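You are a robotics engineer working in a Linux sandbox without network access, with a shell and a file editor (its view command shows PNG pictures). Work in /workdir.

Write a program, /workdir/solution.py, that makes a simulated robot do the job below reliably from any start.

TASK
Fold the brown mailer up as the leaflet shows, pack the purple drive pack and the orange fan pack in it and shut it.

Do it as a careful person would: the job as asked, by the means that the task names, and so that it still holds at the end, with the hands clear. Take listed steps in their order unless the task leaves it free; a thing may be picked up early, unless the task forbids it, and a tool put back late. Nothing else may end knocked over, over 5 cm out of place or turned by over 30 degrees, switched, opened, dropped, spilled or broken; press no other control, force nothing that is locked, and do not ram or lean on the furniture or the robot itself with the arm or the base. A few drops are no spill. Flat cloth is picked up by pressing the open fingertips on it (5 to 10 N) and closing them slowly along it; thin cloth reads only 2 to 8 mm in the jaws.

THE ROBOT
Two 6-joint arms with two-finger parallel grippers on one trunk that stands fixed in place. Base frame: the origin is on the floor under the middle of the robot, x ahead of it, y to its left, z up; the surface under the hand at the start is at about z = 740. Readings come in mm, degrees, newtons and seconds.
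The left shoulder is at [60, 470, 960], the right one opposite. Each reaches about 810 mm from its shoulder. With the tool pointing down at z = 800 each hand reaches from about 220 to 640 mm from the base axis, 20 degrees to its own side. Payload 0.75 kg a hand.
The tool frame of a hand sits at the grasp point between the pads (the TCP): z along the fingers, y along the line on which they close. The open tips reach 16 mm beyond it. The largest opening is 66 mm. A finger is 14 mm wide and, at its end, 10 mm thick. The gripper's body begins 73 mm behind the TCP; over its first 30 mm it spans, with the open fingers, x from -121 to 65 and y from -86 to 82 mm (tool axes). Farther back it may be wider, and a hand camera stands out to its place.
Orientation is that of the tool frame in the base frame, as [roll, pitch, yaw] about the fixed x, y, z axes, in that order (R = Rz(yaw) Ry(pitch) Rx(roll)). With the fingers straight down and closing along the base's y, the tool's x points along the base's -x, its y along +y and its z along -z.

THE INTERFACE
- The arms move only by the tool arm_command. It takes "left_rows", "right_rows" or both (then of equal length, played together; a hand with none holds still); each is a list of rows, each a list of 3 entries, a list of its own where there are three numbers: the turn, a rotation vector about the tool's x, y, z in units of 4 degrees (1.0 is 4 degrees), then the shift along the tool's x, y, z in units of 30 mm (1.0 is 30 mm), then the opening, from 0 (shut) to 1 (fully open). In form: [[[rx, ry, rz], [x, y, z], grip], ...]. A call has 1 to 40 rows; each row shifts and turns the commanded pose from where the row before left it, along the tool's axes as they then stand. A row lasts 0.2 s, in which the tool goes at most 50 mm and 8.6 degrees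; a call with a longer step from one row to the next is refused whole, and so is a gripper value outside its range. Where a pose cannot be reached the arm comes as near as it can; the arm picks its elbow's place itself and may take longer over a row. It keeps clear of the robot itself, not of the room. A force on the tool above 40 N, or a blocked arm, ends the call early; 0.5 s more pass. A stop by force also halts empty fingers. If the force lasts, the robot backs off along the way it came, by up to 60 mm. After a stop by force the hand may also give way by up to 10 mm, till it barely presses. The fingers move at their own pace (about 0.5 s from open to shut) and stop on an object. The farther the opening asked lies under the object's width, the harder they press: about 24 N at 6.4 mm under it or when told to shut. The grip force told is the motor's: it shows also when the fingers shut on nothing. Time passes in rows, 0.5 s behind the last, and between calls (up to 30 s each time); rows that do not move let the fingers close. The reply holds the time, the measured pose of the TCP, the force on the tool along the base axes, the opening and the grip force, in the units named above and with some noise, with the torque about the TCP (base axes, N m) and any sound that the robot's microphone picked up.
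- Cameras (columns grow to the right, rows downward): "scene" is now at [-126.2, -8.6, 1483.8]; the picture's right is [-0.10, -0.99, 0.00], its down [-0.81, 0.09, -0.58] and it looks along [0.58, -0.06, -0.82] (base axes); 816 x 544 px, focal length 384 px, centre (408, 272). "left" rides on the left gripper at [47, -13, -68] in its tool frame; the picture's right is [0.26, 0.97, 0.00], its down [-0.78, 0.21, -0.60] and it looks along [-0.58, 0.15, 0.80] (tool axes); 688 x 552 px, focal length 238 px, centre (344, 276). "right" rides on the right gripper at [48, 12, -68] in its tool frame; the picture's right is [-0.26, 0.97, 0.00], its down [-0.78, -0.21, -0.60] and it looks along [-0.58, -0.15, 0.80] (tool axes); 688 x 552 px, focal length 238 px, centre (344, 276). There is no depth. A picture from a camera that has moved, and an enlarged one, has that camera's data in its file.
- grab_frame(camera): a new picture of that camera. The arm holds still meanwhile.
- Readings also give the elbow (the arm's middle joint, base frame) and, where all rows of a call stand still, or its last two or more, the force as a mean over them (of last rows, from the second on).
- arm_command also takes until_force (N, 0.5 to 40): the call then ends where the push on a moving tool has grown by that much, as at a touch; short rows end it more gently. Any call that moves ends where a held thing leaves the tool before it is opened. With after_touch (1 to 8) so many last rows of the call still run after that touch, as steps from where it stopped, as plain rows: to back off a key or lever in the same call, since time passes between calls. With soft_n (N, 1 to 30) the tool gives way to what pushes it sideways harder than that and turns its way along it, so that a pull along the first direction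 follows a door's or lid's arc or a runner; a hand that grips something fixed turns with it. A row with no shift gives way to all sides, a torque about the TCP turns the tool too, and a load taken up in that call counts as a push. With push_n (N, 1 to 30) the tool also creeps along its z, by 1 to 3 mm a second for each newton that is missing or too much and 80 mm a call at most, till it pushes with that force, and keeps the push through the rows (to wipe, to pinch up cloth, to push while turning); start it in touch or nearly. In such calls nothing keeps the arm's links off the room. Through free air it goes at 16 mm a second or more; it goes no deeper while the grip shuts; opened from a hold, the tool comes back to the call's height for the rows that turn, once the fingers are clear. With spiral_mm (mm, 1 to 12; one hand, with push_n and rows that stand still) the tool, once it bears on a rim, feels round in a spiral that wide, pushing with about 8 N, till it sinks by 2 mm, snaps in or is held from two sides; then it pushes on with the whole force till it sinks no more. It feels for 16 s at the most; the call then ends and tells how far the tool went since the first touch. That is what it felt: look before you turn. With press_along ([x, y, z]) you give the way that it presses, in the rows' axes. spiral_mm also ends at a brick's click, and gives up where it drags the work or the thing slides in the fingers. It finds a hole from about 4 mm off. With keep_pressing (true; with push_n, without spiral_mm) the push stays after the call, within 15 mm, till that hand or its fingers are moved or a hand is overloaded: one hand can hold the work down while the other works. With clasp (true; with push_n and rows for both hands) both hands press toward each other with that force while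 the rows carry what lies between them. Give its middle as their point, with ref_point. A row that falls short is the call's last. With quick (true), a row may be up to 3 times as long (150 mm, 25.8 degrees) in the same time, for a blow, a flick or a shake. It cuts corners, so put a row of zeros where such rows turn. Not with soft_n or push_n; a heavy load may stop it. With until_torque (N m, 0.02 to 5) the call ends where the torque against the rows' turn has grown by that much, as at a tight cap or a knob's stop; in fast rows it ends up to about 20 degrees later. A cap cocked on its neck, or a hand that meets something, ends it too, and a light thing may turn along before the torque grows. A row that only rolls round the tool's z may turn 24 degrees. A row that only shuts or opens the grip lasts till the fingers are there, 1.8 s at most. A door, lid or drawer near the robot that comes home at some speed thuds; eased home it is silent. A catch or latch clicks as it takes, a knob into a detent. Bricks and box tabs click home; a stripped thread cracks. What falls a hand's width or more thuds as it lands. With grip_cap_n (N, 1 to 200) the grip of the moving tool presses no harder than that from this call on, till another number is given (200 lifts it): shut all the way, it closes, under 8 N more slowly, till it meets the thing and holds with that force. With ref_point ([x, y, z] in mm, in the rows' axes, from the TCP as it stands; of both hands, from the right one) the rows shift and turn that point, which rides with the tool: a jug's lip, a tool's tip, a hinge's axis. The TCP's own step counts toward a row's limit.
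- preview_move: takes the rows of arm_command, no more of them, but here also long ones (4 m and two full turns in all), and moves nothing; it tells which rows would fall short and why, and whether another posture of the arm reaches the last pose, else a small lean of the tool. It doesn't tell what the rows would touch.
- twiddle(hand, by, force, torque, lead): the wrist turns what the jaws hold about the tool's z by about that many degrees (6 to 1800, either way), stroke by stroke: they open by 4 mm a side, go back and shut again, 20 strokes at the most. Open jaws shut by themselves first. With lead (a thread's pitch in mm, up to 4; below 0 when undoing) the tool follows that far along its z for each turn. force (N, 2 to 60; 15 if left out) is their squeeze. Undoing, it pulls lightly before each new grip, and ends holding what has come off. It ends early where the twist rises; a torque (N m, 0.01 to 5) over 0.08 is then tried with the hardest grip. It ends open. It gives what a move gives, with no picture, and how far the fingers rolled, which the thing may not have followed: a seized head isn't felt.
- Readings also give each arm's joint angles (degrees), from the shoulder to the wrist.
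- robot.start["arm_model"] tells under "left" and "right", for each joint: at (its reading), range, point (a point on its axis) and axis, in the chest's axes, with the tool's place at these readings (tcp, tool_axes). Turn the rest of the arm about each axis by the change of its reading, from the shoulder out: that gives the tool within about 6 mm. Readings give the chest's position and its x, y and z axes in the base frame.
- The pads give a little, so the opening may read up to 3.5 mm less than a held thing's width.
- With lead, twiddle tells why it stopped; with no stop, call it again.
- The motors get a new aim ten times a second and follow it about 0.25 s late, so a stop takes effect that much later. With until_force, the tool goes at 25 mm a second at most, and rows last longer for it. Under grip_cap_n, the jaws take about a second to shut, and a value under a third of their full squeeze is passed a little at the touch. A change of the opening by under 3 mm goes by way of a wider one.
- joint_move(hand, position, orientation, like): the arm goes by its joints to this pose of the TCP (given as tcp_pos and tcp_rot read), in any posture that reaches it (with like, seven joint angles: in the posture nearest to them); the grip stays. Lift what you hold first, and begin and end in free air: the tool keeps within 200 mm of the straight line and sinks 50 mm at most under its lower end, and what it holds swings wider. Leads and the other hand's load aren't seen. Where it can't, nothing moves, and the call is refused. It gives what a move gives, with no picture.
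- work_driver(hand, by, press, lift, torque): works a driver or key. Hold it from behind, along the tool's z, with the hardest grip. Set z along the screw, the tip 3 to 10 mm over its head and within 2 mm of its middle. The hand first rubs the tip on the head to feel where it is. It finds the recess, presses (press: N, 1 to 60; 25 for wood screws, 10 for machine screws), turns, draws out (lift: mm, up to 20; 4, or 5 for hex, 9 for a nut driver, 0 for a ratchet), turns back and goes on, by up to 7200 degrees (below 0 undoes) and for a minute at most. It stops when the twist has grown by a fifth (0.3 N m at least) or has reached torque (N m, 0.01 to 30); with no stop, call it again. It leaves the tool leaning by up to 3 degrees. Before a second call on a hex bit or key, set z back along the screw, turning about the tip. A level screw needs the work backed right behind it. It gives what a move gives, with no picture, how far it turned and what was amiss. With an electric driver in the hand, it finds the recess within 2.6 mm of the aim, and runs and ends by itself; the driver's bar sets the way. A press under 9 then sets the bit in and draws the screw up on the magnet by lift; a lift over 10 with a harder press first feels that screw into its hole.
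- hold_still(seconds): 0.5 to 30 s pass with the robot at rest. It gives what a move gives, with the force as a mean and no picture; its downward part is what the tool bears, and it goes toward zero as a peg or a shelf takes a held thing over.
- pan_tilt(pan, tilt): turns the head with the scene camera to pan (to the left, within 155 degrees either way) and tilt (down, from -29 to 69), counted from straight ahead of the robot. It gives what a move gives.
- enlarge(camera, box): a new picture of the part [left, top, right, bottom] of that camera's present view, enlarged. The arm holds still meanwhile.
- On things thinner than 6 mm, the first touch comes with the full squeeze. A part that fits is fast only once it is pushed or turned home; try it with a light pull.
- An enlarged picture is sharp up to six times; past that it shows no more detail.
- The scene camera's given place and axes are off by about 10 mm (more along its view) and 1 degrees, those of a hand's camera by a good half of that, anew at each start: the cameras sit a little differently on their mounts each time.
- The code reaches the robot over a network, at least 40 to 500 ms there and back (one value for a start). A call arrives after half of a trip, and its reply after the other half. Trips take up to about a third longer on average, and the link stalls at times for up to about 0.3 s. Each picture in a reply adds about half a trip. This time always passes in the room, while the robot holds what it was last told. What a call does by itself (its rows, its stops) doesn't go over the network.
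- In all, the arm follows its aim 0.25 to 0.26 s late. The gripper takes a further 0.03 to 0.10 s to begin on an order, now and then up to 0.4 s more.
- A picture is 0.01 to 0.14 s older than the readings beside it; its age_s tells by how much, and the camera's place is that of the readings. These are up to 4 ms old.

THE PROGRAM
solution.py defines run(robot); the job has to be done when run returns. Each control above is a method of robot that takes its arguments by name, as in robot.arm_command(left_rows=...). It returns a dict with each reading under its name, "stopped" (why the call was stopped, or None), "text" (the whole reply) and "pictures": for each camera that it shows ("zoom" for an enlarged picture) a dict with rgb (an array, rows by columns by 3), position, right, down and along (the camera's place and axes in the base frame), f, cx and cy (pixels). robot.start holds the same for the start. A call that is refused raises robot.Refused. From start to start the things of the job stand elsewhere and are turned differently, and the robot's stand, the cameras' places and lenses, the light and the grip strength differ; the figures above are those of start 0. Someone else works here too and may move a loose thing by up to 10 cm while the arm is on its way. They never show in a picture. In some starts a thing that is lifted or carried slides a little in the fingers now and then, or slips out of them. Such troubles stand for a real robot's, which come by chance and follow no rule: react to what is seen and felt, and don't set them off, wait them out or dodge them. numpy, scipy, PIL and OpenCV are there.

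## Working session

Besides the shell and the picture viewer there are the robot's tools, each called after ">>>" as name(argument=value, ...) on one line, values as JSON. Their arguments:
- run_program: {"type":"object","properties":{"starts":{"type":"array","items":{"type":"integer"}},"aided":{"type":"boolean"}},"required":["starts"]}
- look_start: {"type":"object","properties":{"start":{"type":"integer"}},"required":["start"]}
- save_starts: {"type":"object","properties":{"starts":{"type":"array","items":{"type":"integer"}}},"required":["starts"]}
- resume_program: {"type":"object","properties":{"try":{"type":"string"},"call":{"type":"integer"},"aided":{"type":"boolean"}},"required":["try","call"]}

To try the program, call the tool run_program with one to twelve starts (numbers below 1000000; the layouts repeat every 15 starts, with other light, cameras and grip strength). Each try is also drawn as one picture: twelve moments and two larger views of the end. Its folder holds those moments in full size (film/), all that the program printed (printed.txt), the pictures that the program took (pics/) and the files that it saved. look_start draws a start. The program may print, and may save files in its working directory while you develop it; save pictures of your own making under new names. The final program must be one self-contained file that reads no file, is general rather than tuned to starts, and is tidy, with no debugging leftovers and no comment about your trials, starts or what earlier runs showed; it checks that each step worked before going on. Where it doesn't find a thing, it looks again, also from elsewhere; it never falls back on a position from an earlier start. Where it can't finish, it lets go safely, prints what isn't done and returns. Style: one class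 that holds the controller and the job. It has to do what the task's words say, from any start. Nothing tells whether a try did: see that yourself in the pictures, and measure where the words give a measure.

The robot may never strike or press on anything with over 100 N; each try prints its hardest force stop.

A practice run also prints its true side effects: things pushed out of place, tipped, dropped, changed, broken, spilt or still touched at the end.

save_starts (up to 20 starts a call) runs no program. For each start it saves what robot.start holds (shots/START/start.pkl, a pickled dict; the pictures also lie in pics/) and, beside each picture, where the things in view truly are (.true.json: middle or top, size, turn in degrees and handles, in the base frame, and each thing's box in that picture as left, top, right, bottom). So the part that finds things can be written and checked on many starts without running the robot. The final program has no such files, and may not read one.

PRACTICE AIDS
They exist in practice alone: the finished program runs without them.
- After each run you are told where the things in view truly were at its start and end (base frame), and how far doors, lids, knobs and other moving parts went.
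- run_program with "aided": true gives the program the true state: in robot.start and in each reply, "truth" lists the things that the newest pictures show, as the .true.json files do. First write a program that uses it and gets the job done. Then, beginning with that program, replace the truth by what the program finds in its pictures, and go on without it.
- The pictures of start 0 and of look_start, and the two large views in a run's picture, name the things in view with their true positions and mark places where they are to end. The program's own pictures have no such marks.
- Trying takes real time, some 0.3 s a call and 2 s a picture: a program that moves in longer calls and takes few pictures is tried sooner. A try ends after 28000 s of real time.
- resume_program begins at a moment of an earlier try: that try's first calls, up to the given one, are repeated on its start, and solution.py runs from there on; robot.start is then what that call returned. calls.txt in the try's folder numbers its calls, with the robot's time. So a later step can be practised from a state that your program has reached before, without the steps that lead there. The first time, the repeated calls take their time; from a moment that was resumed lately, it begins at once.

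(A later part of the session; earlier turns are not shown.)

>>> run_program(starts=[44,37,31,45,48,50,53,41], aided=true)

```text
start 44: the program ran to its end; ended at 569 s after 229 calls; force stops 0; side effects: none; picture: runs/058_start44/film.png
truly, at the start (base frame, mm): brown mailer middle [291.0, 47.0, 741.0], turned -126.0 degrees; purple drive pack middle [486.0, 275.0, 748.0], turned -27.0 degrees; brown mailer inside top [294.0, 45.0, 742.0], turned -126.0 degrees; orange fan pack middle [272.0, -300.0, 748.0], turned -11.0 degrees; brown mailer right lid wing middle [351.0, -130.0, 741.0], turned to 0.0 degrees (shut 90.0, open 0.0); brown mailer right back ear middle [284.0, -89.0, 741.0], turned to 0.0 degrees (shut 90.0, open 0.0); brown mailer lid middle [414.0, -42.0, 741.0], turned to -0.0 degrees (shut 90.0, open 0.0); brown mailer back wall middle [353.0, 2.0, 741.0], turned to -0.0 degrees (shut 90.0, open 0.0); brown mailer right outer wall middle [218.0, -53.0, 741.0], turned to -0.0 degrees (shut 90.0, open 0.0); brown mailer right wall top middle [200.0, -77.0, 741.0], turned to -0.0 degrees (shut 90.0, open 0.0); brown mailer tuck flap middle [472.0, -85.0, 741.0], turned to -0.0 degrees (shut 90.0, open 0.0); brown mailer right inner wall middle [183.0, -101.0, 741.0], turned to -0.0 degrees (shut 90.0, open 0.0); blue processor pack middle [368.0, -323.0, 748.0], turned -97.0 degrees; brown mailer left outer wall middle [364.0, 147.0, 741.0], turned to -0.0 degrees (shut 90.0, open 0.0); brown mailer left front ear middle [298.0, 184.0, 741.0], turned to -0.0 degrees (shut 90.0, open 0.0); brown mailer left wall top middle [382.0, 172.0, 741.0], turned to -0.0 degrees (shut 90.0, open 0.0)
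truly, at the end (base frame, mm): brown mailer middle [304.0, 70.0, 766.0], turned -93.0 degrees; purple drive pack middle [486.0, 275.0, 748.0], turned -27.0 degrees; brown mailer inside top [308.0, 70.0, 765.0], turned -93.0 degrees; orange fan pack middle [272.0, -300.0, 748.0], turned -11.0 degrees; thumb nut middle [336.0, -427.0, 766.0], turned -90.0 degrees; thumb nut middle [336.0, -463.0, 766.0], turned -90.0 degrees; thumb nut middle [336.0, -499.0, 766.0], turned -90.0 degrees; white fan plug middle [428.0, -440.0, 758.0], turned -90.0 degrees; blue processor pack middle [368.0, -323.0, 748.0], turned -97.0 degrees; thumb nut middle [336.0, -535.0, 766.0], turned -90.0 degrees; brown mailer left inner wall middle [312.0, 254.0, 767.0], turned to 0.0 degrees (shut 90.0, open 0.0); brown mailer left front ear middle [277.0, 186.0, 816.0], turned to -9.1 degrees (shut 90.0, open 0.0); brown mailer left wall top middle [311.0, 224.0, 766.0], turned to 0.8 degrees (shut 90.0, open 0.0); green memory pack middle [226.0, 296.0, 748.0], turned 46.0 degrees; fan lead middle [496.0, -464.0, 759.0]; brown mailer left outer wall middle [309.0, 194.0, 766.0], turned to 0.4 degrees (shut 90.0, open 0.0)
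truly, parts that move: brown mailer right lid wing turns from 90 (shut) to 0 (open) degrees: 0 at the start, -2.8 to 0.3 on the way, -1.5 at the end; brown mailer right back ear turns from 90 (shut) to 0 (open) degrees: 0 at the start, -0.1 to 0.2 on the way, 0.2 at the end; brown mailer lid turns from 90 (shut) to 0 (open) degrees: -0 at the start, -0 to 84.5 on the way, 36 at the end; brown mailer back wall turns from 90 (shut) to 0 (open) degrees: -0 at the start, -0 to 71.5 on the way, 31 at the end; brown mailer right outer wall turns from 90 (shut) to 0 (open) degrees: -0 at the start, -0 to 0.7 on the way, 0.4 at the end; brown mailer right wall top turns from 90 (shut) to 0 (open) degrees: -0 at the start, -0 to 1.2 on the way, 1.1 at the end; brown mailer tuck flap turns from 90 (shut) to 0 (open) degrees: -0 at the start, -0 to 0.2 on the way, 0.2 at the end; brown mailer right inner wall turns from 90 (shut) to 0 (open) degrees: -0 at the start, -0 to -0 on the way, -0 at the end
Not done: raising the front and back walls; folding in the ears; latching the side walls; packing; folding the wings and the tuck; shutting the lid. Stopped because the mailer does not look as it should.

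start 37: the program ran to its end; ended at 1433 s after 491 calls; force stops 0; side effects: return small was dropped, not set down; picture: runs/058_start37/film.png
truly, at the start (base frame, mm): brown mailer middle [402.0, -7.0, 741.0], turned -124.0 degrees; purple drive pack middle [572.0, 236.0, 748.0], turned 92.0 degrees; brown mailer inside top [406.0, -9.0, 742.0], turned -124.0 degrees; orange fan pack middle [345.0, -281.0, 748.0], turned 27.0 degrees; brown mailer right wall top middle [316.0, -134.0, 741.0], turned to -0.0 degrees (shut 90.0, open 0.0); brown mailer right inner wall middle [299.0, -159.0, 741.0], turned to -0.0 degrees (shut 90.0, open 0.0); brown mailer right outer wall middle [333.0, -109.0, 741.0], turned to -0.0 degrees (shut 90.0, open 0.0); brown mailer right back ear middle [400.0, -143.0, 741.0], turned to 0.0 degrees (shut 90.0, open 0.0); brown mailer right front ear middle [276.0, -59.0, 741.0], turned to -0.0 degrees (shut 90.0, open 0.0); brown mailer right lid wing middle [468.0, -182.0, 741.0], turned to 0.0 degrees (shut 90.0, open 0.0); brown mailer back wall middle [466.0, -50.0, 741.0], turned to -0.0 degrees (shut 90.0, open 0.0); brown mailer front wall middle [339.0, 36.0, 741.0], turned to 0.0 degrees (shut 90.0, open 0.0); brown mailer lid middle [528.0, -92.0, 741.0], turned to -0.0 degrees (shut 90.0, open 0.0); blue processor pack middle [440.0, -363.0, 748.0], turned -69.0 degrees; brown mailer tuck flap middle [588.0, -132.0, 741.0], turned to -0.0 degrees (shut 90.0, open 0.0); brown mailer left back ear middle [528.0, 46.0, 741.0], turned to 0.0 degrees (shut 90.0, open 0.0)
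truly, at the end (base frame, mm): brown mailer middle [414.0, -20.0, 741.0], turned -97.0 degrees; purple drive pack middle [422.0, 6.0, 750.0], turned 83.0 degrees; brown mailer inside top [418.0, -20.0, 742.0], turned -97.0 degrees; orange fan pack middle [393.0, -69.0, 750.0], turned 164.0 degrees; thumb nut middle [436.0, -477.0, 766.0], turned -90.0 degrees; blue processor pack middle [440.0, -363.0, 748.0], turned -69.0 degrees; thumb nut middle [436.0, -513.0, 766.0], turned -90.0 degrees; green memory pack middle [406.0, 272.0, 748.0], turned 20.0 degrees; thumb nut middle [436.0, -549.0, 766.0], turned -90.0 degrees; thumb nut middle [436.0, -585.0, 766.0], turned -90.0 degrees; white fan plug middle [528.0, -490.0, 758.0], turned -90.0 degrees; brown mailer right wall top middle [402.0, -113.0, 797.0], turned to 91.8 degrees (shut 90.0, open 0.0); brown mailer right outer wall middle [401.0, -115.0, 769.0], turned to 89.5 degrees (shut 90.0, open 0.0); brown mailer right front ear middle [372.0, -109.0, 769.0], turned to 89.4 degrees (shut 90.0, open 0.0); brown mailer right inner wall middle [402.0, -110.0, 770.0], turned to 87.5 degrees (shut 90.0, open 0.0); brown mailer right lid wing middle [402.0, -106.0, 775.0], turned to 92.2 degrees (shut 90.0, open 0.0)
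truly, parts that move: brown mailer right wall top turns from 90 (shut) to 0 (open) degrees: -0 at the start, -0.1 to 93.4 on the way, 91.8 at the end; brown mailer right inner wall turns from 90 (shut) to 0 (open) degrees: -0 at the start, -0.1 to 108.5 on the way, 87.5 at the end; brown mailer right outer wall turns from 90 (shut) to 0 (open) degrees: -0 at the start, -0 to 90 on the way, 89.5 at the end; brown mailer right back ear turns from 90 (shut) to 0 (open) degrees: 0 at the start, -12 to 161 on the way, 89.4 at the end; brown mailer right front ear turns from 90 (shut) to 0 (open) degrees: -0 at the start, -23 to 137.6 on the way, 89.4 at the end; brown mailer right lid wing turns from 90 (shut) to 0 (open) degrees: 0 at the start, -23.3 to 157.1 on the way, 92.2 at the end; brown mailer back wall turns from 90 (shut) to 0 (open) degrees: -0 at the start, -0.1 to 146.4 on the way, 91.4 at the end; brown mailer front wall turns from 90 (shut) to 0 (open) degrees: 0 at the start, 0 to 147.3 on the way, 84.3 at the end
The mailer is folded, packed and shut.

start 31: the program ran to its end; ended at 1370 s after 489 calls; force stops 0; side effects: none; picture: runs/058_start31/film.png
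truly, at the start (base frame, mm): brown mailer middle [330.0, -18.0, 741.0], turned -76.0 degrees; purple drive pack middle [476.0, 219.0, 748.0], turned -8.0 degrees; brown mailer inside top [334.0, -17.0, 742.0], turned -76.0 degrees; orange fan pack middle [299.0, -320.0, 748.0], turned -124.0 degrees; brown mailer left outer wall middle [301.0, 102.0, 741.0], turned to -0.0 degrees (shut 90.0, open 0.0); brown mailer left wall top middle [294.0, 132.0, 741.0], turned to -0.0 degrees (shut 90.0, open 0.0); brown mailer left back ear middle [376.0, 111.0, 741.0], turned to 0.0 degrees (shut 90.0, open 0.0); brown mailer left inner wall middle [287.0, 160.0, 741.0], turned to -0.0 degrees (shut 90.0, open 0.0); green memory pack middle [317.0, 235.0, 748.0], turned 24.0 degrees; brown mailer left front ear middle [231.0, 75.0, 741.0], turned to -0.0 degrees (shut 90.0, open 0.0); brown mailer left lid wing middle [453.0, 123.0, 741.0], turned to 0.0 degrees (shut 90.0, open 0.0); brown mailer back wall middle [405.0, 0.0, 741.0], turned to -0.0 degrees (shut 90.0, open 0.0); blue processor pack middle [387.0, -343.0, 748.0], turned -88.0 degrees; brown mailer right inner wall middle [374.0, -197.0, 741.0], turned to -0.0 degrees (shut 90.0, open 0.0); brown mailer right wall top middle [367.0, -168.0, 741.0], turned to -0.0 degrees (shut 90.0, open 0.0); brown mailer front wall middle [256.0, -36.0, 741.0], turned to 0.0 degrees (shut 90.0, open 0.0)
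truly, at the end (base frame, mm): brown mailer middle [372.0, -24.0, 741.0], turned -98.0 degrees; purple drive pack middle [378.0, 1.0, 750.0], turned -97.0 degrees; brown mailer inside top [376.0, -25.0, 742.0], turned -98.0 degrees; orange fan pack middle [355.0, -77.0, 750.0], turned -11.0 degrees; thumb nut middle [386.0, -477.0, 766.0], turned -90.0 degrees; blue processor pack middle [387.0, -343.0, 748.0], turned -88.0 degrees; thumb nut middle [386.0, -513.0, 766.0], turned -90.0 degrees; thumb nut middle [386.0, -549.0, 766.0], turned -90.0 degrees; green memory pack middle [317.0, 235.0, 748.0], turned 24.0 degrees; white fan plug middle [478.0, -490.0, 758.0], turned -90.0 degrees; thumb nut middle [386.0, -585.0, 766.0], turned -90.0 degrees; brown mailer right wall top middle [360.0, -117.0, 797.0], turned to 87.4 degrees (shut 90.0, open 0.0); black adapter pack middle [527.0, -281.0, 748.0], turned -99.0 degrees; fan lead middle [546.0, -515.0, 759.0]; brown mailer right outer wall middle [359.0, -120.0, 769.0], turned to 89.5 degrees (shut 90.0, open 0.0); brown mailer right front ear middle [330.0, -113.0, 769.0], turned to 89.4 degrees (shut 90.0, open 0.0)
truly, parts that move: brown mailer left outer wall turns from 90 (shut) to 0 (open) degrees: -0 at the start, -0 to 90.4 on the way, 89.5 at the end; brown mailer left wall top turns from 90 (shut) to 0 (open) degrees: -0 at the start, -0.1 to 89.9 on the way, 88.1 at the end; brown mailer left back ear turns from 90 (shut) to 0 (open) degrees: 0 at the start, -1.2 to 156.8 on the way, 90 at the end; brown mailer left inner wall turns from 90 (shut) to 0 (open) degrees: -0 at the start, -0.1 to 108.5 on the way, 91.1 at the end; brown mailer left front ear turns from 90 (shut) to 0 (open) degrees: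 -0 at the start, -21.7 to 142.6 on the way, 89.4 at the end; brown mailer left lid wing turns from 90 (shut) to 0 (open) degrees: 0 at the start, -11.4 to 158.4 on the way, 93.2 at the end; brown mailer back wall turns from 90 (shut) to 0 (open) degrees: -0 at the start, -0.1 to 145.6 on the way, 91.3 at the end; brown mailer right inner wall turns from 90 (shut) to 0 (open) degrees: -0 at the start, -0.1 to 109.1 on the way, 91.8 at the end
The mailer is folded, packed and shut.

start 45: the program ran to its end; ended at 1303 s after 514 calls; force stops 0; side effects: none; picture: runs/058_start45/film.png
truly, at the start (base frame, mm): brown mailer middle [398.0, 114.0, 741.0], turned -60.0 degrees; purple drive pack middle [505.0, 321.0, 750.0], turned -168.0 degrees; brown mailer inside top [402.0, 116.0, 742.0], turned -60.0 degrees; orange fan pack middle [310.0, -161.0, 748.0], turned 126.0 degrees; brown mailer left lid wing middle [477.0, 284.0, 741.0], turned to -0.0 degrees (shut 90.0, open 0.0); green memory pack middle [436.0, 395.0, 748.0], turned -4.0 degrees; brown mailer left back ear middle [406.0, 251.0, 741.0], turned to 0.0 degrees (shut 90.0, open 0.0); blue processor pack middle [395.0, -180.0, 748.0], turned -94.0 degrees; brown mailer left wall top middle [322.0, 248.0, 741.0], turned to 0.0 degrees (shut 90.0, open 0.0); brown mailer left outer wall middle [337.0, 222.0, 741.0], turned to -0.0 degrees (shut 90.0, open 0.0); brown mailer right front ear middle [391.0, -22.0, 741.0], turned to -0.0 degrees (shut 90.0, open 0.0); brown mailer left inner wall middle [307.0, 274.0, 741.0], turned to 0.0 degrees (shut 90.0, open 0.0); brown mailer lid middle [530.0, 190.0, 741.0], turned to -0.0 degrees (shut 90.0, open 0.0); brown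 mailer back wall middle [465.0, 152.0, 741.0], turned to -0.0 degrees (shut 90.0, open 0.0); brown mailer tuck flap middle [593.0, 226.0, 741.0], turned to 0.0 degrees (shut 90.0, open 0.0); black adapter pack middle [473.0, -166.0, 748.0], turned -85.0 degrees
truly, at the end (base frame, mm): brown mailer middle [320.0, 93.0, 741.0], turned -91.0 degrees; purple drive pack middle [577.0, 447.0, 748.0], turned 151.0 degrees; brown mailer inside top [324.0, 93.0, 742.0], turned -91.0 degrees; orange fan pack middle [285.0, -167.0, 748.0], turned 135.0 degrees; thumb nut middle [386.0, -399.0, 766.0], turned -90.0 degrees; thumb nut middle [386.0, -363.0, 766.0], turned -90.0 degrees; thumb nut middle [386.0, -435.0, 766.0], turned -90.0 degrees; thumb nut middle [386.0, -327.0, 766.0], turned -90.0 degrees; brown mailer left lid wing middle [403.0, 200.0, 840.0], turned to 0.0 degrees (shut 90.0, open 0.0); new processor middle [386.0, -492.0, 758.0], turned -87.0 degrees; brown mailer left wall top middle [322.0, 216.0, 793.0], turned to 7.8 degrees (shut 90.0, open 0.0); green memory pack middle [436.0, 395.0, 748.0], turned -4.0 degrees; brown mailer left inner wall middle [321.0, 193.0, 809.0], turned to 80.4 degrees (shut 90.0, open 0.0); white fan plug middle [478.0, -340.0, 758.0], turned -90.0 degrees; finned heatsink middle [486.0, -455.0, 758.0], turned -94.0 degrees; brown mailer left outer wall middle [322.0, 202.0, 766.0], turned to 62.3 degrees (shut 90.0, open 0.0)
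truly, parts that move: brown mailer left lid wing turns from 90 (shut) to 0 (open) degrees: -0 at the start, -23.8 to 54.9 on the way, 0 at the end; brown mailer left back ear turns from 90 (shut) to 0 (open) degrees: 0 at the start, -12.3 to 170.5 on the way, 99.6 at the end; brown mailer left wall top turns from 90 (shut) to 0 (open) degrees: 0 at the start, -4.5 to 57.3 on the way, 7.8 at the end; brown mailer left outer wall turns from 90 (shut) to 0 (open) degrees: -0 at the start, -1.3 to 118.5 on the way, 62.3 at the end; brown mailer right front ear turns from 90 (shut) to 0 (open) degrees: -0 at the start, -15.2 to 147.7 on the way, 86.9 at the end; brown mailer left inner wall turns from 90 (shut) to 0 (open) degrees: 0 at the start, 0 to 136.6 on the way, 80.4 at the end; brown mailer lid turns from 90 (shut) to 0 (open) degrees: -0 at the start, -44.1 to 34.7 on the way, 8.8 at the end; brown mailer back wall turns from 90 (shut) to 0 (open) degrees: -0 at the start, -0.1 to 146.5 on the way, 67.3 at the end
Not done: latching the side walls; packing; folding the wings and the tuck; shutting the lid. Stopped because the mailer could not be slid to where both arms reach it.

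start 48: the program ran to its end; ended at 1812 s after 622 calls; force stops 0; side effects: none; picture: runs/058_start48/film.png
truly, at the start (base frame, mm): brown mailer middle [366.0, -50.0, 741.0], turned -93.0 degrees; purple drive pack middle [660.0, 277.0, 748.0], turned 158.0 degrees; brown mailer inside top [370.0, -50.0, 742.0], turned -93.0 degrees; orange fan pack middle [354.0, -324.0, 748.0], turned 33.0 degrees; brown mailer right front ear middle [285.0, -160.0, 741.0], turned to -0.0 degrees (shut 90.0, open 0.0); brown mailer front wall middle [290.0, -46.0, 741.0], turned to 0.0 degrees (shut 90.0, open 0.0); brown mailer right outer wall middle [359.0, -174.0, 741.0], turned to -0.0 degrees (shut 90.0, open 0.0); brown mailer right wall top middle [357.0, -204.0, 741.0], turned to -0.0 degrees (shut 90.0, open 0.0); brown mailer right inner wall middle [355.0, -234.0, 741.0], turned to -0.0 degrees (shut 90.0, open 0.0); brown mailer right back ear middle [434.0, -169.0, 741.0], turned to 0.0 degrees (shut 90.0, open 0.0); brown mailer back wall middle [442.0, -55.0, 741.0], turned to -0.0 degrees (shut 90.0, open 0.0); brown mailer left front ear middle [298.0, 68.0, 741.0], turned to -0.0 degrees (shut 90.0, open 0.0); brown mailer left outer wall middle [373.0, 74.0, 741.0], turned to -0.0 degrees (shut 90.0, open 0.0); black adapter pack middle [475.0, -244.0, 748.0], turned -115.0 degrees; brown mailer right lid wing middle [512.0, -167.0, 741.0], turned to 0.0 degrees (shut 90.0, open 0.0); brown mailer left wall top middle [375.0, 104.0, 741.0], turned to -0.0 degrees (shut 90.0, open 0.0)
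truly, at the end (base frame, mm): brown mailer middle [328.0, 64.0, 741.0], turned -88.0 degrees; purple drive pack middle [660.0, 277.0, 748.0], turned 158.0 degrees; brown mailer inside top [332.0, 64.0, 742.0], turned -88.0 degrees; orange fan pack middle [354.0, -324.0, 748.0], turned 33.0 degrees; thumb nut middle [436.0, -477.0, 766.0], turned -90.0 degrees; thumb nut middle [436.0, -513.0, 766.0], turned -90.0 degrees; brown mailer left lid wing middle [413.0, 175.0, 837.0], turned to -0.1 degrees (shut 90.0, open 0.0); brown mailer left wall top middle [324.0, 195.0, 787.0], turned to 48.9 degrees (shut 90.0, open 0.0); blue processor pack middle [479.0, -361.0, 748.0], turned -91.0 degrees; thumb nut middle [436.0, -549.0, 766.0], turned -90.0 degrees; brown mailer left inner wall middle [325.0, 169.0, 799.0], turned to 58.3 degrees (shut 90.0, open 0.0); green memory pack middle [430.0, 268.0, 748.0], turned 29.0 degrees; thumb nut middle [436.0, -585.0, 766.0], turned -90.0 degrees; brown mailer left outer wall middle [325.0, 178.0, 763.0], turned to 50.3 degrees (shut 90.0, open 0.0); black adapter pack middle [475.0, -244.0, 748.0], turned -115.0 degrees; white fan plug middle [528.0, -490.0, 758.0], turned -90.0 degrees
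truly, parts that move: brown mailer right front ear turns from 90 (shut) to 0 (open) degrees: -0 at the start, -22.4 to 172 on the way, 101.9 at the end; brown mailer front wall turns from 90 (shut) to 0 (open) degrees: 0 at the start, 0 to 146.9 on the way, 76.4 at the end; brown mailer right outer wall turns from 90 (shut) to 0 (open) degrees: -0 at the start, -0 to 113.8 on the way, 64.6 at the end; brown mailer right wall top turns from 90 (shut) to 0 (open) degrees: -0 at the start, -5.4 to 56.6 on the way, 5.2 at the end; brown mailer right inner wall turns from 90 (shut) to 0 (open) degrees: -0 at the start, -0.1 to 139 on the way, 81.1 at the end; brown mailer right back ear turns from 90 (shut) to 0 (open) degrees: 0 at the start, -9.8 to 172 on the way, 102.8 at the end; brown mailer back wall turns from 90 (shut) to 0 (open) degrees: -0 at the start, -0.1 to 145.3 on the way, 67.9 at the end; brown mailer left front ear turns from 90 (shut) to 0 (open) degrees: -0 at the start, -22.4 to 140 on the way, 83.1 at the end
Not done: latching the side walls; packing; folding the wings and the tuck; shutting the lid. Stopped because the right outer fold stands at 62 degrees, the right top fold stands at 36 degrees, the right inner fold stands at 52 degrees.

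start 50: the program ran to its end; ended at 1388 s after 581 calls; force stops 0; side effects: none; picture: runs/058_start50/film.png
truly, at the start (base frame, mm): brown mailer middle [344.0, 103.0, 741.0], turned -113.0 degrees; purple drive pack middle [586.0, 373.0, 748.0], turned -157.0 degrees; brown mailer inside top [348.0, 101.0, 742.0], turned -113.0 degrees; orange fan pack middle [306.0, -236.0, 748.0], turned -116.0 degrees; brown mailer right back ear middle [369.0, -31.0, 741.0], turned to 0.0 degrees (shut 90.0, open 0.0); brown mailer right wall top middle [284.0, -39.0, 741.0], turned to -0.0 degrees (shut 90.0, open 0.0); brown mailer right inner wall middle [273.0, -67.0, 741.0], turned to -0.0 degrees (shut 90.0, open 0.0); black adapter pack middle [389.0, -163.0, 748.0], turned -81.0 degrees; brown mailer right outer wall middle [296.0, -11.0, 741.0], turned to -0.0 degrees (shut 90.0, open 0.0); brown mailer right lid wing middle [443.0, -56.0, 741.0], turned to 0.0 degrees (shut 90.0, open 0.0); brown mailer right front ear middle [231.0, 27.0, 741.0], turned to -0.0 degrees (shut 90.0, open 0.0); brown mailer back wall middle [415.0, 73.0, 741.0], turned to -0.0 degrees (shut 90.0, open 0.0); blue processor pack middle [384.0, -258.0, 748.0], turned -92.0 degrees; brown mailer lid middle [484.0, 44.0, 741.0], turned to -0.0 degrees (shut 90.0, open 0.0); brown mailer left outer wall middle [392.0, 217.0, 741.0], turned to -0.0 degrees (shut 90.0, open 0.0); brown mailer left front ear middle [320.0, 237.0, 741.0], turned to -0.0 degrees (shut 90.0, open 0.0)
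truly, at the end (base frame, mm): brown mailer middle [373.0, 87.0, 741.0], turned -98.0 degrees; purple drive pack middle [378.0, 223.0, 779.0], turned 123.0 degrees; brown mailer inside top [377.0, 86.0, 742.0], turned -98.0 degrees; orange fan pack middle [374.0, 35.0, 750.0], turned -7.0 degrees; thumb nut middle [386.0, -377.0, 766.0], turned -90.0 degrees; thumb nut middle [386.0, -413.0, 766.0], turned -90.0 degrees; thumb nut middle [386.0, -449.0, 766.0], turned -90.0 degrees; thumb nut middle [386.0, -485.0, 766.0], turned -90.0 degrees; green memory pack middle [338.0, 344.0, 748.0], turned 12.0 degrees; brown mailer left lid wing middle [455.0, 184.0, 842.0], turned to -0.2 degrees (shut 90.0, open 0.0); white fan plug middle [478.0, -390.0, 758.0], turned -90.0 degrees; blue processor pack middle [384.0, -258.0, 748.0], turned -92.0 degrees; new processor middle [386.0, -542.0, 758.0], turned -87.0 degrees; brown mailer left wall top middle [386.0, 180.0, 797.0], turned to 86.5 degrees (shut 90.0, open 0.0); brown mailer left front ear middle [356.0, 184.0, 769.0], turned to 89.4 degrees (shut 90.0, open 0.0); brown mailer left outer wall middle [387.0, 182.0, 769.0], turned to 89.5 degrees (shut 90.0, open 0.0)
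truly, parts that move: brown mailer right back ear turns from 90 (shut) to 0 (open) degrees: 0 at the start, -1.2 to 160.3 on the way, 89.4 at the end; brown mailer right wall top turns from 90 (shut) to 0 (open) degrees: -0 at the start, -0 to 88.8 on the way, 87.7 at the end; brown mailer right inner wall turns from 90 (shut) to 0 (open) degrees: -0 at the start, -0 to 108.5 on the way, 91.5 at the end; brown mailer right outer wall turns from 90 (shut) to 0 (open) degrees: -0 at the start, -0 to 90 on the way, 89.5 at the end; brown mailer right lid wing turns from 90 (shut) to 0 (open) degrees: 0 at the start, -2 to 0.7 on the way, -0.2 at the end; brown mailer right front ear turns from 90 (shut) to 0 (open) degrees: -0 at the start, -16.2 to 137.5 on the way, 89.4 at the end; brown mailer back wall turns from 90 (shut) to 0 (open) degrees: -0 at the start, -0 to 147.4 on the way, 88.4 at the end; brown mailer lid turns from 90 (shut) to 0 (open) degrees: -0 at the start, -44.5 to 9.1 on the way, -19.3 at the end
Not done: packing; folding the wings and the tuck; shutting the lid. Stopped because the purple pack does not lie in the mailer.

start 53: the program ran to its end; ended at 1737 s after 595 calls; force stops 0; side effects: none; picture: runs/058_start53/film.png
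truly, at the start (base frame, mm): brown mailer middle [330.0, -57.0, 741.0], turned -92.0 degrees; purple drive pack middle [498.0, 160.0, 748.0], turned 42.0 degrees; brown mailer inside top [334.0, -57.0, 742.0], turned -92.0 degrees; orange fan pack middle [293.0, -331.0, 748.0], turned 34.0 degrees; brown mailer left wall top middle [336.0, 97.0, 741.0], turned to -0.0 degrees (shut 90.0, open 0.0); brown mailer left inner wall middle [337.0, 127.0, 741.0], turned to -0.0 degrees (shut 90.0, open 0.0); brown mailer left outer wall middle [335.0, 67.0, 741.0], turned to -0.0 degrees (shut 90.0, open 0.0); brown mailer left back ear middle [409.0, 54.0, 741.0], turned to 0.0 degrees (shut 90.0, open 0.0); black adapter pack middle [422.0, -272.0, 748.0], turned -108.0 degrees; brown mailer left front ear middle [260.0, 60.0, 741.0], turned to -0.0 degrees (shut 90.0, open 0.0); brown mailer right inner wall middle [324.0, -241.0, 741.0], turned to -0.0 degrees (shut 90.0, open 0.0); brown mailer right wall top middle [325.0, -211.0, 741.0], turned to -0.0 degrees (shut 90.0, open 0.0); green memory pack middle [352.0, 250.0, 748.0], turned 5.0 degrees; brown mailer right outer wall middle [326.0, -181.0, 741.0], turned to -0.0 degrees (shut 90.0, open 0.0); brown mailer right back ear middle [401.0, -174.0, 741.0], turned to 0.0 degrees (shut 90.0, open 0.0); brown mailer left lid wing middle [487.0, 45.0, 741.0], turned to 0.0 degrees (shut 90.0, open 0.0)
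truly, at the end (base frame, mm): brown mailer middle [307.0, -35.0, 741.0], turned -90.0 degrees; purple drive pack middle [493.0, 174.0, 748.0], turned 32.0 degrees; brown mailer inside top [311.0, -35.0, 742.0], turned -90.0 degrees; orange fan pack middle [293.0, -331.0, 748.0], turned 34.0 degrees; blue processor pack middle [379.0, -420.0, 748.0], turned -99.0 degrees; thumb nut middle [386.0, -527.0, 766.0], turned -90.0 degrees; green memory pack middle [352.0, 250.0, 748.0], turned 5.0 degrees; thumb nut middle [386.0, -563.0, 766.0], turned -90.0 degrees; black adapter pack middle [422.0, -272.0, 748.0], turned -108.0 degrees; brown mailer right lid wing middle [386.0, -143.0, 841.0], turned to 0.1 degrees (shut 90.0, open 0.0); brown mailer right wall top middle [307.0, -155.0, 794.0], turned to 8.3 degrees (shut 90.0, open 0.0); thumb nut middle [386.0, -599.0, 766.0], turned -90.0 degrees; white fan plug middle [478.0, -540.0, 758.0], turned -90.0 degrees; brown mailer right inner wall middle [307.0, -131.0, 808.0], turned to 81.6 degrees (shut 90.0, open 0.0); thumb nut middle [386.0, -635.0, 766.0], turned -90.0 degrees; brown mailer right outer wall middle [307.0, -143.0, 767.0], turned to 64.9 degrees (shut 90.0, open 0.0)
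truly, parts that move: brown mailer left wall top turns from 90 (shut) to 0 (open) degrees: -0 at the start, -0.3 to 91.4 on the way, 48.2 at the end; brown mailer left inner wall turns from 90 (shut) to 0 (open) degrees: -0 at the start, -0.2 to 107 on the way, 58.8 at the end; brown mailer left outer wall turns from 90 (shut) to 0 (open) degrees: -0 at the start, -0.1 to 89.7 on the way, 49.2 at the end; brown mailer left back ear turns from 90 (shut) to 0 (open) degrees: 0 at the start, -1.2 to 163.7 on the way, 86.5 at the end; brown mailer left front ear turns from 90 (shut) to 0 (open) degrees: -0 at the start, -21.5 to 143.1 on the way, 84.3 at the end; brown mailer right inner wall turns from 90 (shut) to 0 (open) degrees: -0 at the start, -0 to 140.2 on the way, 81.6 at the end; brown mailer right wall top turns from 90 (shut) to 0 (open) degrees: -0 at the start, -3.2 to 56.4 on the way, 8.3 at the end; brown mailer right outer wall turns from 90 (shut) to 0 (open) degrees: -0 at the start, -0 to 114.9 on the way, 64.9 at the end
Not done: latching the side walls; packing; folding the wings and the tuck; shutting the lid. Stopped because the right outer fold stands at 61 degrees, the right top fold stands at 49 degrees, the right inner fold stands at 53 degrees.

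start 41: the program ran to its end; ended at 1452 s after 554 calls; force stops 0; side effects: none; picture: runs/058_start41/film.png
truly, at the start (base frame, mm): brown mailer middle [353.0, -73.0, 741.0], turned -62.0 degrees; purple drive pack middle [462.0, 273.0, 748.0], turned 13.0 degrees; brown mailer inside top [357.0, -72.0, 742.0], turned -62.0 degrees; orange fan pack middle [295.0, -309.0, 748.0], turned 138.0 degrees; brown mailer left lid wing middle [438.0, 93.0, 741.0], turned to 0.0 degrees (shut 90.0, open 0.0); brown mailer left back ear middle [366.0, 63.0, 741.0], turned to 0.0 degrees (shut 90.0, open 0.0); brown mailer left inner wall middle [268.0, 90.0, 741.0], turned to -0.0 degrees (shut 90.0, open 0.0); brown mailer left wall top middle [282.0, 63.0, 741.0], turned to -0.0 degrees (shut 90.0, open 0.0); brown mailer left outer wall middle [296.0, 36.0, 741.0], turned to -0.0 degrees (shut 90.0, open 0.0); green memory pack middle [310.0, 275.0, 748.0], turned -4.0 degrees; brown mailer lid middle [488.0, -3.0, 741.0], turned to -0.0 degrees (shut 90.0, open 0.0); brown mailer back wall middle [421.0, -38.0, 741.0], turned to -0.0 degrees (shut 90.0, open 0.0); brown mailer tuck flap middle [552.0, 30.0, 741.0], turned to -0.0 degrees (shut 90.0, open 0.0); brown mailer right front ear middle [340.0, -209.0, 741.0], turned to -0.0 degrees (shut 90.0, open 0.0); brown mailer right outer wall middle [411.0, -183.0, 741.0], turned to -0.0 degrees (shut 90.0, open 0.0); brown mailer right wall top middle [425.0, -210.0, 741.0], turned to -0.0 degrees (shut 90.0, open 0.0)
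truly, at the end (base frame, mm): brown mailer middle [319.0, -15.0, 741.0], turned -88.0 degrees; purple drive pack middle [462.0, 273.0, 748.0], turned 13.0 degrees; brown mailer inside top [323.0, -15.0, 742.0], turned -88.0 degrees; orange fan pack middle [264.0, -229.0, 748.0], turned 139.0 degrees; thumb nut middle [386.0, -477.0, 766.0], turned -90.0 degrees; thumb nut middle [386.0, -513.0, 766.0], turned -90.0 degrees; blue processor pack middle [419.0, -332.0, 748.0], turned -97.0 degrees; green memory pack middle [310.0, 275.0, 748.0], turned -4.0 degrees; thumb nut middle [386.0, -549.0, 766.0], turned -90.0 degrees; white fan plug middle [478.0, -490.0, 758.0], turned -90.0 degrees; thumb nut middle [386.0, -585.0, 766.0], turned -90.0 degrees; brown mailer right lid wing middle [408.0, -120.0, 838.0], turned to 0.1 degrees (shut 90.0, open 0.0); brown mailer right inner wall middle [322.0, -124.0, 819.0], turned to 52.0 degrees (shut 90.0, open 0.0); brown mailer right wall top middle [323.0, -137.0, 793.0], turned to 6.9 degrees (shut 90.0, open 0.0); fan lead middle [547.0, -514.0, 759.0]; brown mailer left lid wing middle [401.0, 96.0, 838.0], turned to -0.0 degrees (shut 90.0, open 0.0)
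truly, parts that move: brown mailer left lid wing turns from 90 (shut) to 0 (open) degrees: 0 at the start, -4.4 to 3.4 on the way, -0 at the end; brown mailer left back ear turns from 90 (shut) to 0 (open) degrees: 0 at the start, -1.2 to 157.8 on the way, 89.1 at the end; brown mailer left inner wall turns from 90 (shut) to 0 (open) degrees: -0 at the start, -0 to 114.1 on the way, 61.9 at the end; brown mailer left wall top turns from 90 (shut) to 0 (open) degrees: -0 at the start, -0 to 88.9 on the way, 46.3 at the end; brown mailer left outer wall turns from 90 (shut) to 0 (open) degrees: -0 at the start, -0.1 to 90 on the way, 49.8 at the end; brown mailer lid turns from 90 (shut) to 0 (open) degrees: -0 at the start, -41.8 to 18.7 on the way, -1.7 at the end; brown mailer back wall turns from 90 (shut) to 0 (open) degrees: -0 at the start, -0.1 to 145.3 on the way, 69.8 at the end; brown mailer tuck flap turns from 90 (shut) to 0 (open) degrees: -0 at the start, -0 to 0.2 on the way, 0.1 at the end
Not done: latching the side walls; packing; folding the wings and the tuck; shutting the lid. Stopped because the right outer fold stands at 59 degrees, the right top fold stands at 40 degrees, the right inner fold stands at 136 degrees.
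```

```bash
cd /workdir; f=runs/058_start44/log.txt; grep -n "==\|!!" $f | cut -c1-170; awk '/== raise_back/,0' $f | cut -c1-190 | head -70
```

```text
15:== lay_out call 37 t=94
45:== raise_front_right call 88 t=214
63:== raise_back_left call 113 t=308
83:   !! moved 144 green memory pack [266.0, 266.0, 748.0] [226.0, 296.0, 748.0]
98:== lay_out+ call 158 t=443
114:== raise_back_left+ call 186 t=509
128:   !! Failed: 205 the mailer was not found
129:   !! Failed: 205 the mailer does not look as it should
146:   !! Failed: 227 the mailer was not found
147:   !! Failed: 227 the mailer does not look as it should
148:== end call 229 t=569
== raise_back_left call 113 t=308
#116 v35 right 0.74/120 pose[347.1  40.7  -3.6] d[0.3 0.4 0.2] | base[0 1 1] 1 
#117 r[155 -50   8] e[1.5 2.9 1.3] F[ 1  1 -1] w0.1 | 
#118 r[155 -50   7] e[-0.7  1.5  1.2] F[ 3  3 14] w0.1 | base[-1  0  1] 1
#121 v36 left 0.82/65 pose[347.2  41.2  -4. ] d[ 0.1  0.5 -0.4] | base[-1  0  1] 1 
#122 l[155 150   6] e[ 2.6 -2.4  3. ] F[ 2 -1  1] w0.0 H[-1 1 1][ 3 1 16] | base[-2  0  1] 1
#123 l[155 150   4] e[ 2.7 -2.2  4.4] F[-1  2  8] w0.0 | 
#124 l[155 144   9] e[ 1.7 -2.9 -0.2] F[0 9 2] w0.0 | 
#125 l[155 144   9] e[ 1.3 -2.8  0.5] F[0 7 0] w0.0 | base[-2 -1  1] 1
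#126 l[155 121  40] e[1.9 0.8 1.2] F[0 1 0] w0.0 | base[-2 -1  1] 1 Lw=55
#127 l[158 150  30] e[-1.1 -0.1 -2. ] F[-2  1  0] w0.0 | base[-2 -1  1] 1 Lw=26
#128 l[158 140  32] e[ 0.5  0.5 -0.4] F[ 0  1 -1] w35.8 | base[-2 -1  1] 1
#129 l[158 103  17] e[5.2 3.  1.7] F[2 2 4] w18.1 | 
#130 l[158 103  17] e[ 5.  -1.1  6.1] F[ 4 -1  4] w1.2 | base[-2 -1  1] 1 Lw=44
#135 v37 right 0.84/109 pose[344.4  40.8  -3.9] d[-2.8 -0.4  0.1] | base[ 1 -1  1] 1 
#136 r[ -5 -30   8] e[-1.5  0.6  0.7] F[-1 -4  0] w0.1 | 
#137 r[ -5 -30   7] e[-1.4  0.3 -2.2] F[ 2  3 12] w0.1 | 
#138 l[ 49 110 111] e[9.8 1.1 9. ] F[ 5 -1  8] w1.3 H[-2 0 -2][ 1 2 12] | base[-1 -1  1] 2 B=72 lid=20 Lw=-1
#139 l[ 49 110 111] e[9.7 1.  9. ] F[ 5 -1  8] w1.3 | base[-1 -1  1] 3
#140 l[ 49 110 111] e[9.4 1.  7.8] F[ 5 -2 14] w1.3 | base[-1 -1  1] 3 B=69 lid=26
   !! moved 144 green memory pack [266.0, 266.0, 748.0] [226.0, 296.0, 748.0]
#144 l[ -3 108  83] e[ 2.3  1.  -1.3] F[-1  0  3] w0.8 | base[-108   12   10] -6 tilt11 B=28 lid=84 Lw=-16
#146 l[ 50 110 108] e[ -2.7   1.9 -11.9] F[ 0  0 -2] w0.8 | base[-58  -1   2] 2 tilt1 B=33 lid=43 Lw=-1
#147 l[ 73 110 106] e[ -3.4   0.4 -11.2] F[0 0 1] w0.8 | base[-42  -7   8] 5 tilt3 lid=37 Lw=-5
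#148 l[ 73 110 106] e[ -3.3   0.4 -10.9] F[-1  0  0] w39.9 | base[-41  -7   1] 5
#149 l[ 73 165 106] e[-0.7 -0.2 -3.1] F[-1  0  0] w39.9 | 
#153 v38 scene 0.35/398 NOFIT pose[344.4  40.8  -3.9] d[0. 0. 0.] | base[-41  -7   1] 5 | EST B=84 lid=-17
   scan back 84 -> 99 lid -17 -> -23
#153 v39 scene 0.33/429 NOFIT pose[344.4  40.8  -3.9] d[0. 0. 0.] | base[-41  -7   1] 5 | EST B=99 lid=-23
#154 v40 scene 0.68/450 NOFIT pose[344.4  40.8  -3.9] d[0. 0. 0.] | base[-41  -7   1] 5 | EST B=99 lid=-23
#155 v41 scene 0.87/438 pose[303.7  35.9   1.2] d[-1.3 -0.1  1.2] | base[-1  1  1] -0 
#156 v42 scene 0.89/444 pose[303.2  35.9   1.1] d[-0.4  0.  -0.1] | base[0 1 1] -0 | EST Rfe=-3
#157 v43 scene 0.89/445 pose[303.1  35.9   1.1] d[-0.1  0.  -0. ] | base[0 1 1] -0 | EST Rfe=-2
#158 v44 spot scene orange None 
#158 v45 spot scene purple [487.4 272.3 153.9] err [ 1.4 -2.7] 0.9 box[187.5 235.5] z8.0 tilt0
== lay_out+ call 158 t=443
#160 v46 spot scene orange [ 269.9 -299.6  168.2] err [-2.1  0.4] -0.8 box[ -37.7 -335.3] z8.0 tilt0
#162 v47 spot scene purple [487.2 272.  153.7] err [ 1.2 -3. ] 0.7 box[187.5 235.5] z8.0 tilt0
   plan [303.1  35.9   1.1] [294.6 -19.5  -1.4] [346.  45.  -4.] edge 222.0
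#165 v48 left 0.79/109 pose[302.1  36.6   1.2] d[-1.1  0.7  0.1] | base[1 0 1] -0 | EST Rfe=-2
#166 l[  0 115   4] e[-1.9 -1.6  1.9] F[-2  3  5] w0.3 | base[ 1 -1  1] -0
#167 l[  0 115   2] e[-0.5 -2.1  3. ] F[-4  2 15] w0.3 | base[ 2 -1  1] -0
#170 v49 right 0.75/112 pose[302.5  35.2   1.1] d[ 0.4 -1.4 -0.1] | base[2 1 1] -0 Rfe=2 
#171 r[   0 -115    4] e[-0.4  1.5  1.1] F[-2 -1  1] w0.1 H[ 0 -2 3][-3 2 10] | base[2 1 1] -0
#172 r[   0 -115    2] e[-0.   1.5  2.5] F[-1 -1 10] w0.1 | 
#174 l[ 54 125   2] e[ 0.6 -1.2  3.6] F[-5 -1  9] w0.3 r[  33 -106    2] e[1.8 1.4 2.6] F[-1 -1 10] w0.1 | base[46 10  1] -4
#175 l[  0 116   2] e[ 0.7 -1.1  3.5] F[-3  3 15] w0.3 r[   0 -115    2] e[1.7 1.5 2.6] F[1 1 9] w0.1 | base[3 1 1] 1
#182 v50 scene 0.80/445 pose[347.1  42.7  -3.7] d[ 1.1 -2.3  0.3] | base[0 1 1] 1 
#184 v51 spot scene orange [ 270.  -299.6   78.1] err [-2.   0.4] -0.9 box[ -52.6 -346.8] z8.0 tilt0
#186 v52 spot scene purple [487.2 272.1 153.7] err [ 1.2 -2.9] 0.7 box[123.5 240.9] z8.0 tilt0
   plan [347.1  42.7  -3.7] [347.1  42.7  -3.7] [347.1  42.7  -3.7] edge 222.0
== raise_back_left+ call 186 t=509
#189 v53 right 0.27/63 NOFIT pose[347.1  42.7  -3.7] d[0. 0. 0.] | base[-41  25  36] 2 tilt37 B=31 Rw=-3 
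#190 v54 scene 0.21/394 NOFIT pose[347.1  42.7  -3.7] d[0. 0. 0.] | base[-41  25  36] 2 tilt37 
#191 v55 scene 0.24/393 NOFIT pose[347.1  42.7  -3.7] d[0. 0. 0.] | base[-41  25  36] 2 tilt37 
#192 v56 scene 0.45/390 pose[303.5  67.1  -2.8] d[-22.5  -4.9   6.2] | base[ 4  3 36] 1 tilt37 | EST F=99 B=4 lid=64 Lw=3
#193 v57 scene 0.38/395 NOFIT pose[303.5  67.1  -2.8] d[0. 0. 0.] | base[ 4  3 36] 1 tilt37 | EST F=99 B=4 lid=64 Lw=3
#195 v58 scene 0.49/390 pose[306.7  66.2  -2.9] d[-19.3 -11.8   6.1] | base[ 1  3 36] 1 tilt37 | EST F=99 B=-5 lid=68 Lw=1
#196 v59 scene 0.40/395 NOFIT pose[306.7  66.2  -2.9] d[0. 0. 0.] | base[ 1  3 36] 1 tilt37 | EST F=99 B=-5 lid=68 Lw=1
#198 v60 scene 0.50/392 pose[307.3  65.1  -2.7] d[-3.7 -3.9  0.3] | base[ 1  4 36] 1 tilt37 | EST F=99 B=-7 lid=68
#199 v61 scene 0.41/397 NOFIT pose[307.3  65.1  -2.7] d[0. 0. 0.] | base[ 1  4 36] 1 tilt37 | EST F=99 B=-7 lid=68
#201 v62 scene 0.49/390 pose[309.1  61.8  -2.8] d[-7.9 -7.2  3.2] | base[-1  7 36] 1 tilt37 | EST F=99 B=-8 lid=68
#202 v63 scene 0.40/396 NOFIT pose[309.1  61.8  -2.8] d[0. 0. 0.] | base[-1  7 36] 1 tilt37 | EST F=99 B=-8 lid=68
#204 v64 scene 0.50/390 pose[310.7  61.1  -2.6] d[-9.3  1.1 -2.6] | base[-3  8 36] 1 tilt37 | EST F=99 B=-9 lid=68
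#205 v65 scene 0.41/396 NOFIT pose[310.7  61.1  -2.6] d[0. 0. 0.] | base[-3  8 36] 1 tilt37 | EST F=99 B=-9 lid=68
   !! Failed: 205 the mailer was not found
   !! Failed: 205 the mailer does not look as it should
#206 r[146 -62  50] e[-1.2  0.7 -5.7] F[ 2  1 -2] w0.1 | base[-45  24  26] 1 tilt31
#207 r[ 115 -108  108] e[ 1.5 -1.4 -4.3] F[ 1  1 -1] w0.1 | 
#212 v66 scene 0.24/435 NOFIT pose[347.1  42.7  -3.7] d[0. 0. 0.] | base[-45  24  26] 1 tilt31 
```

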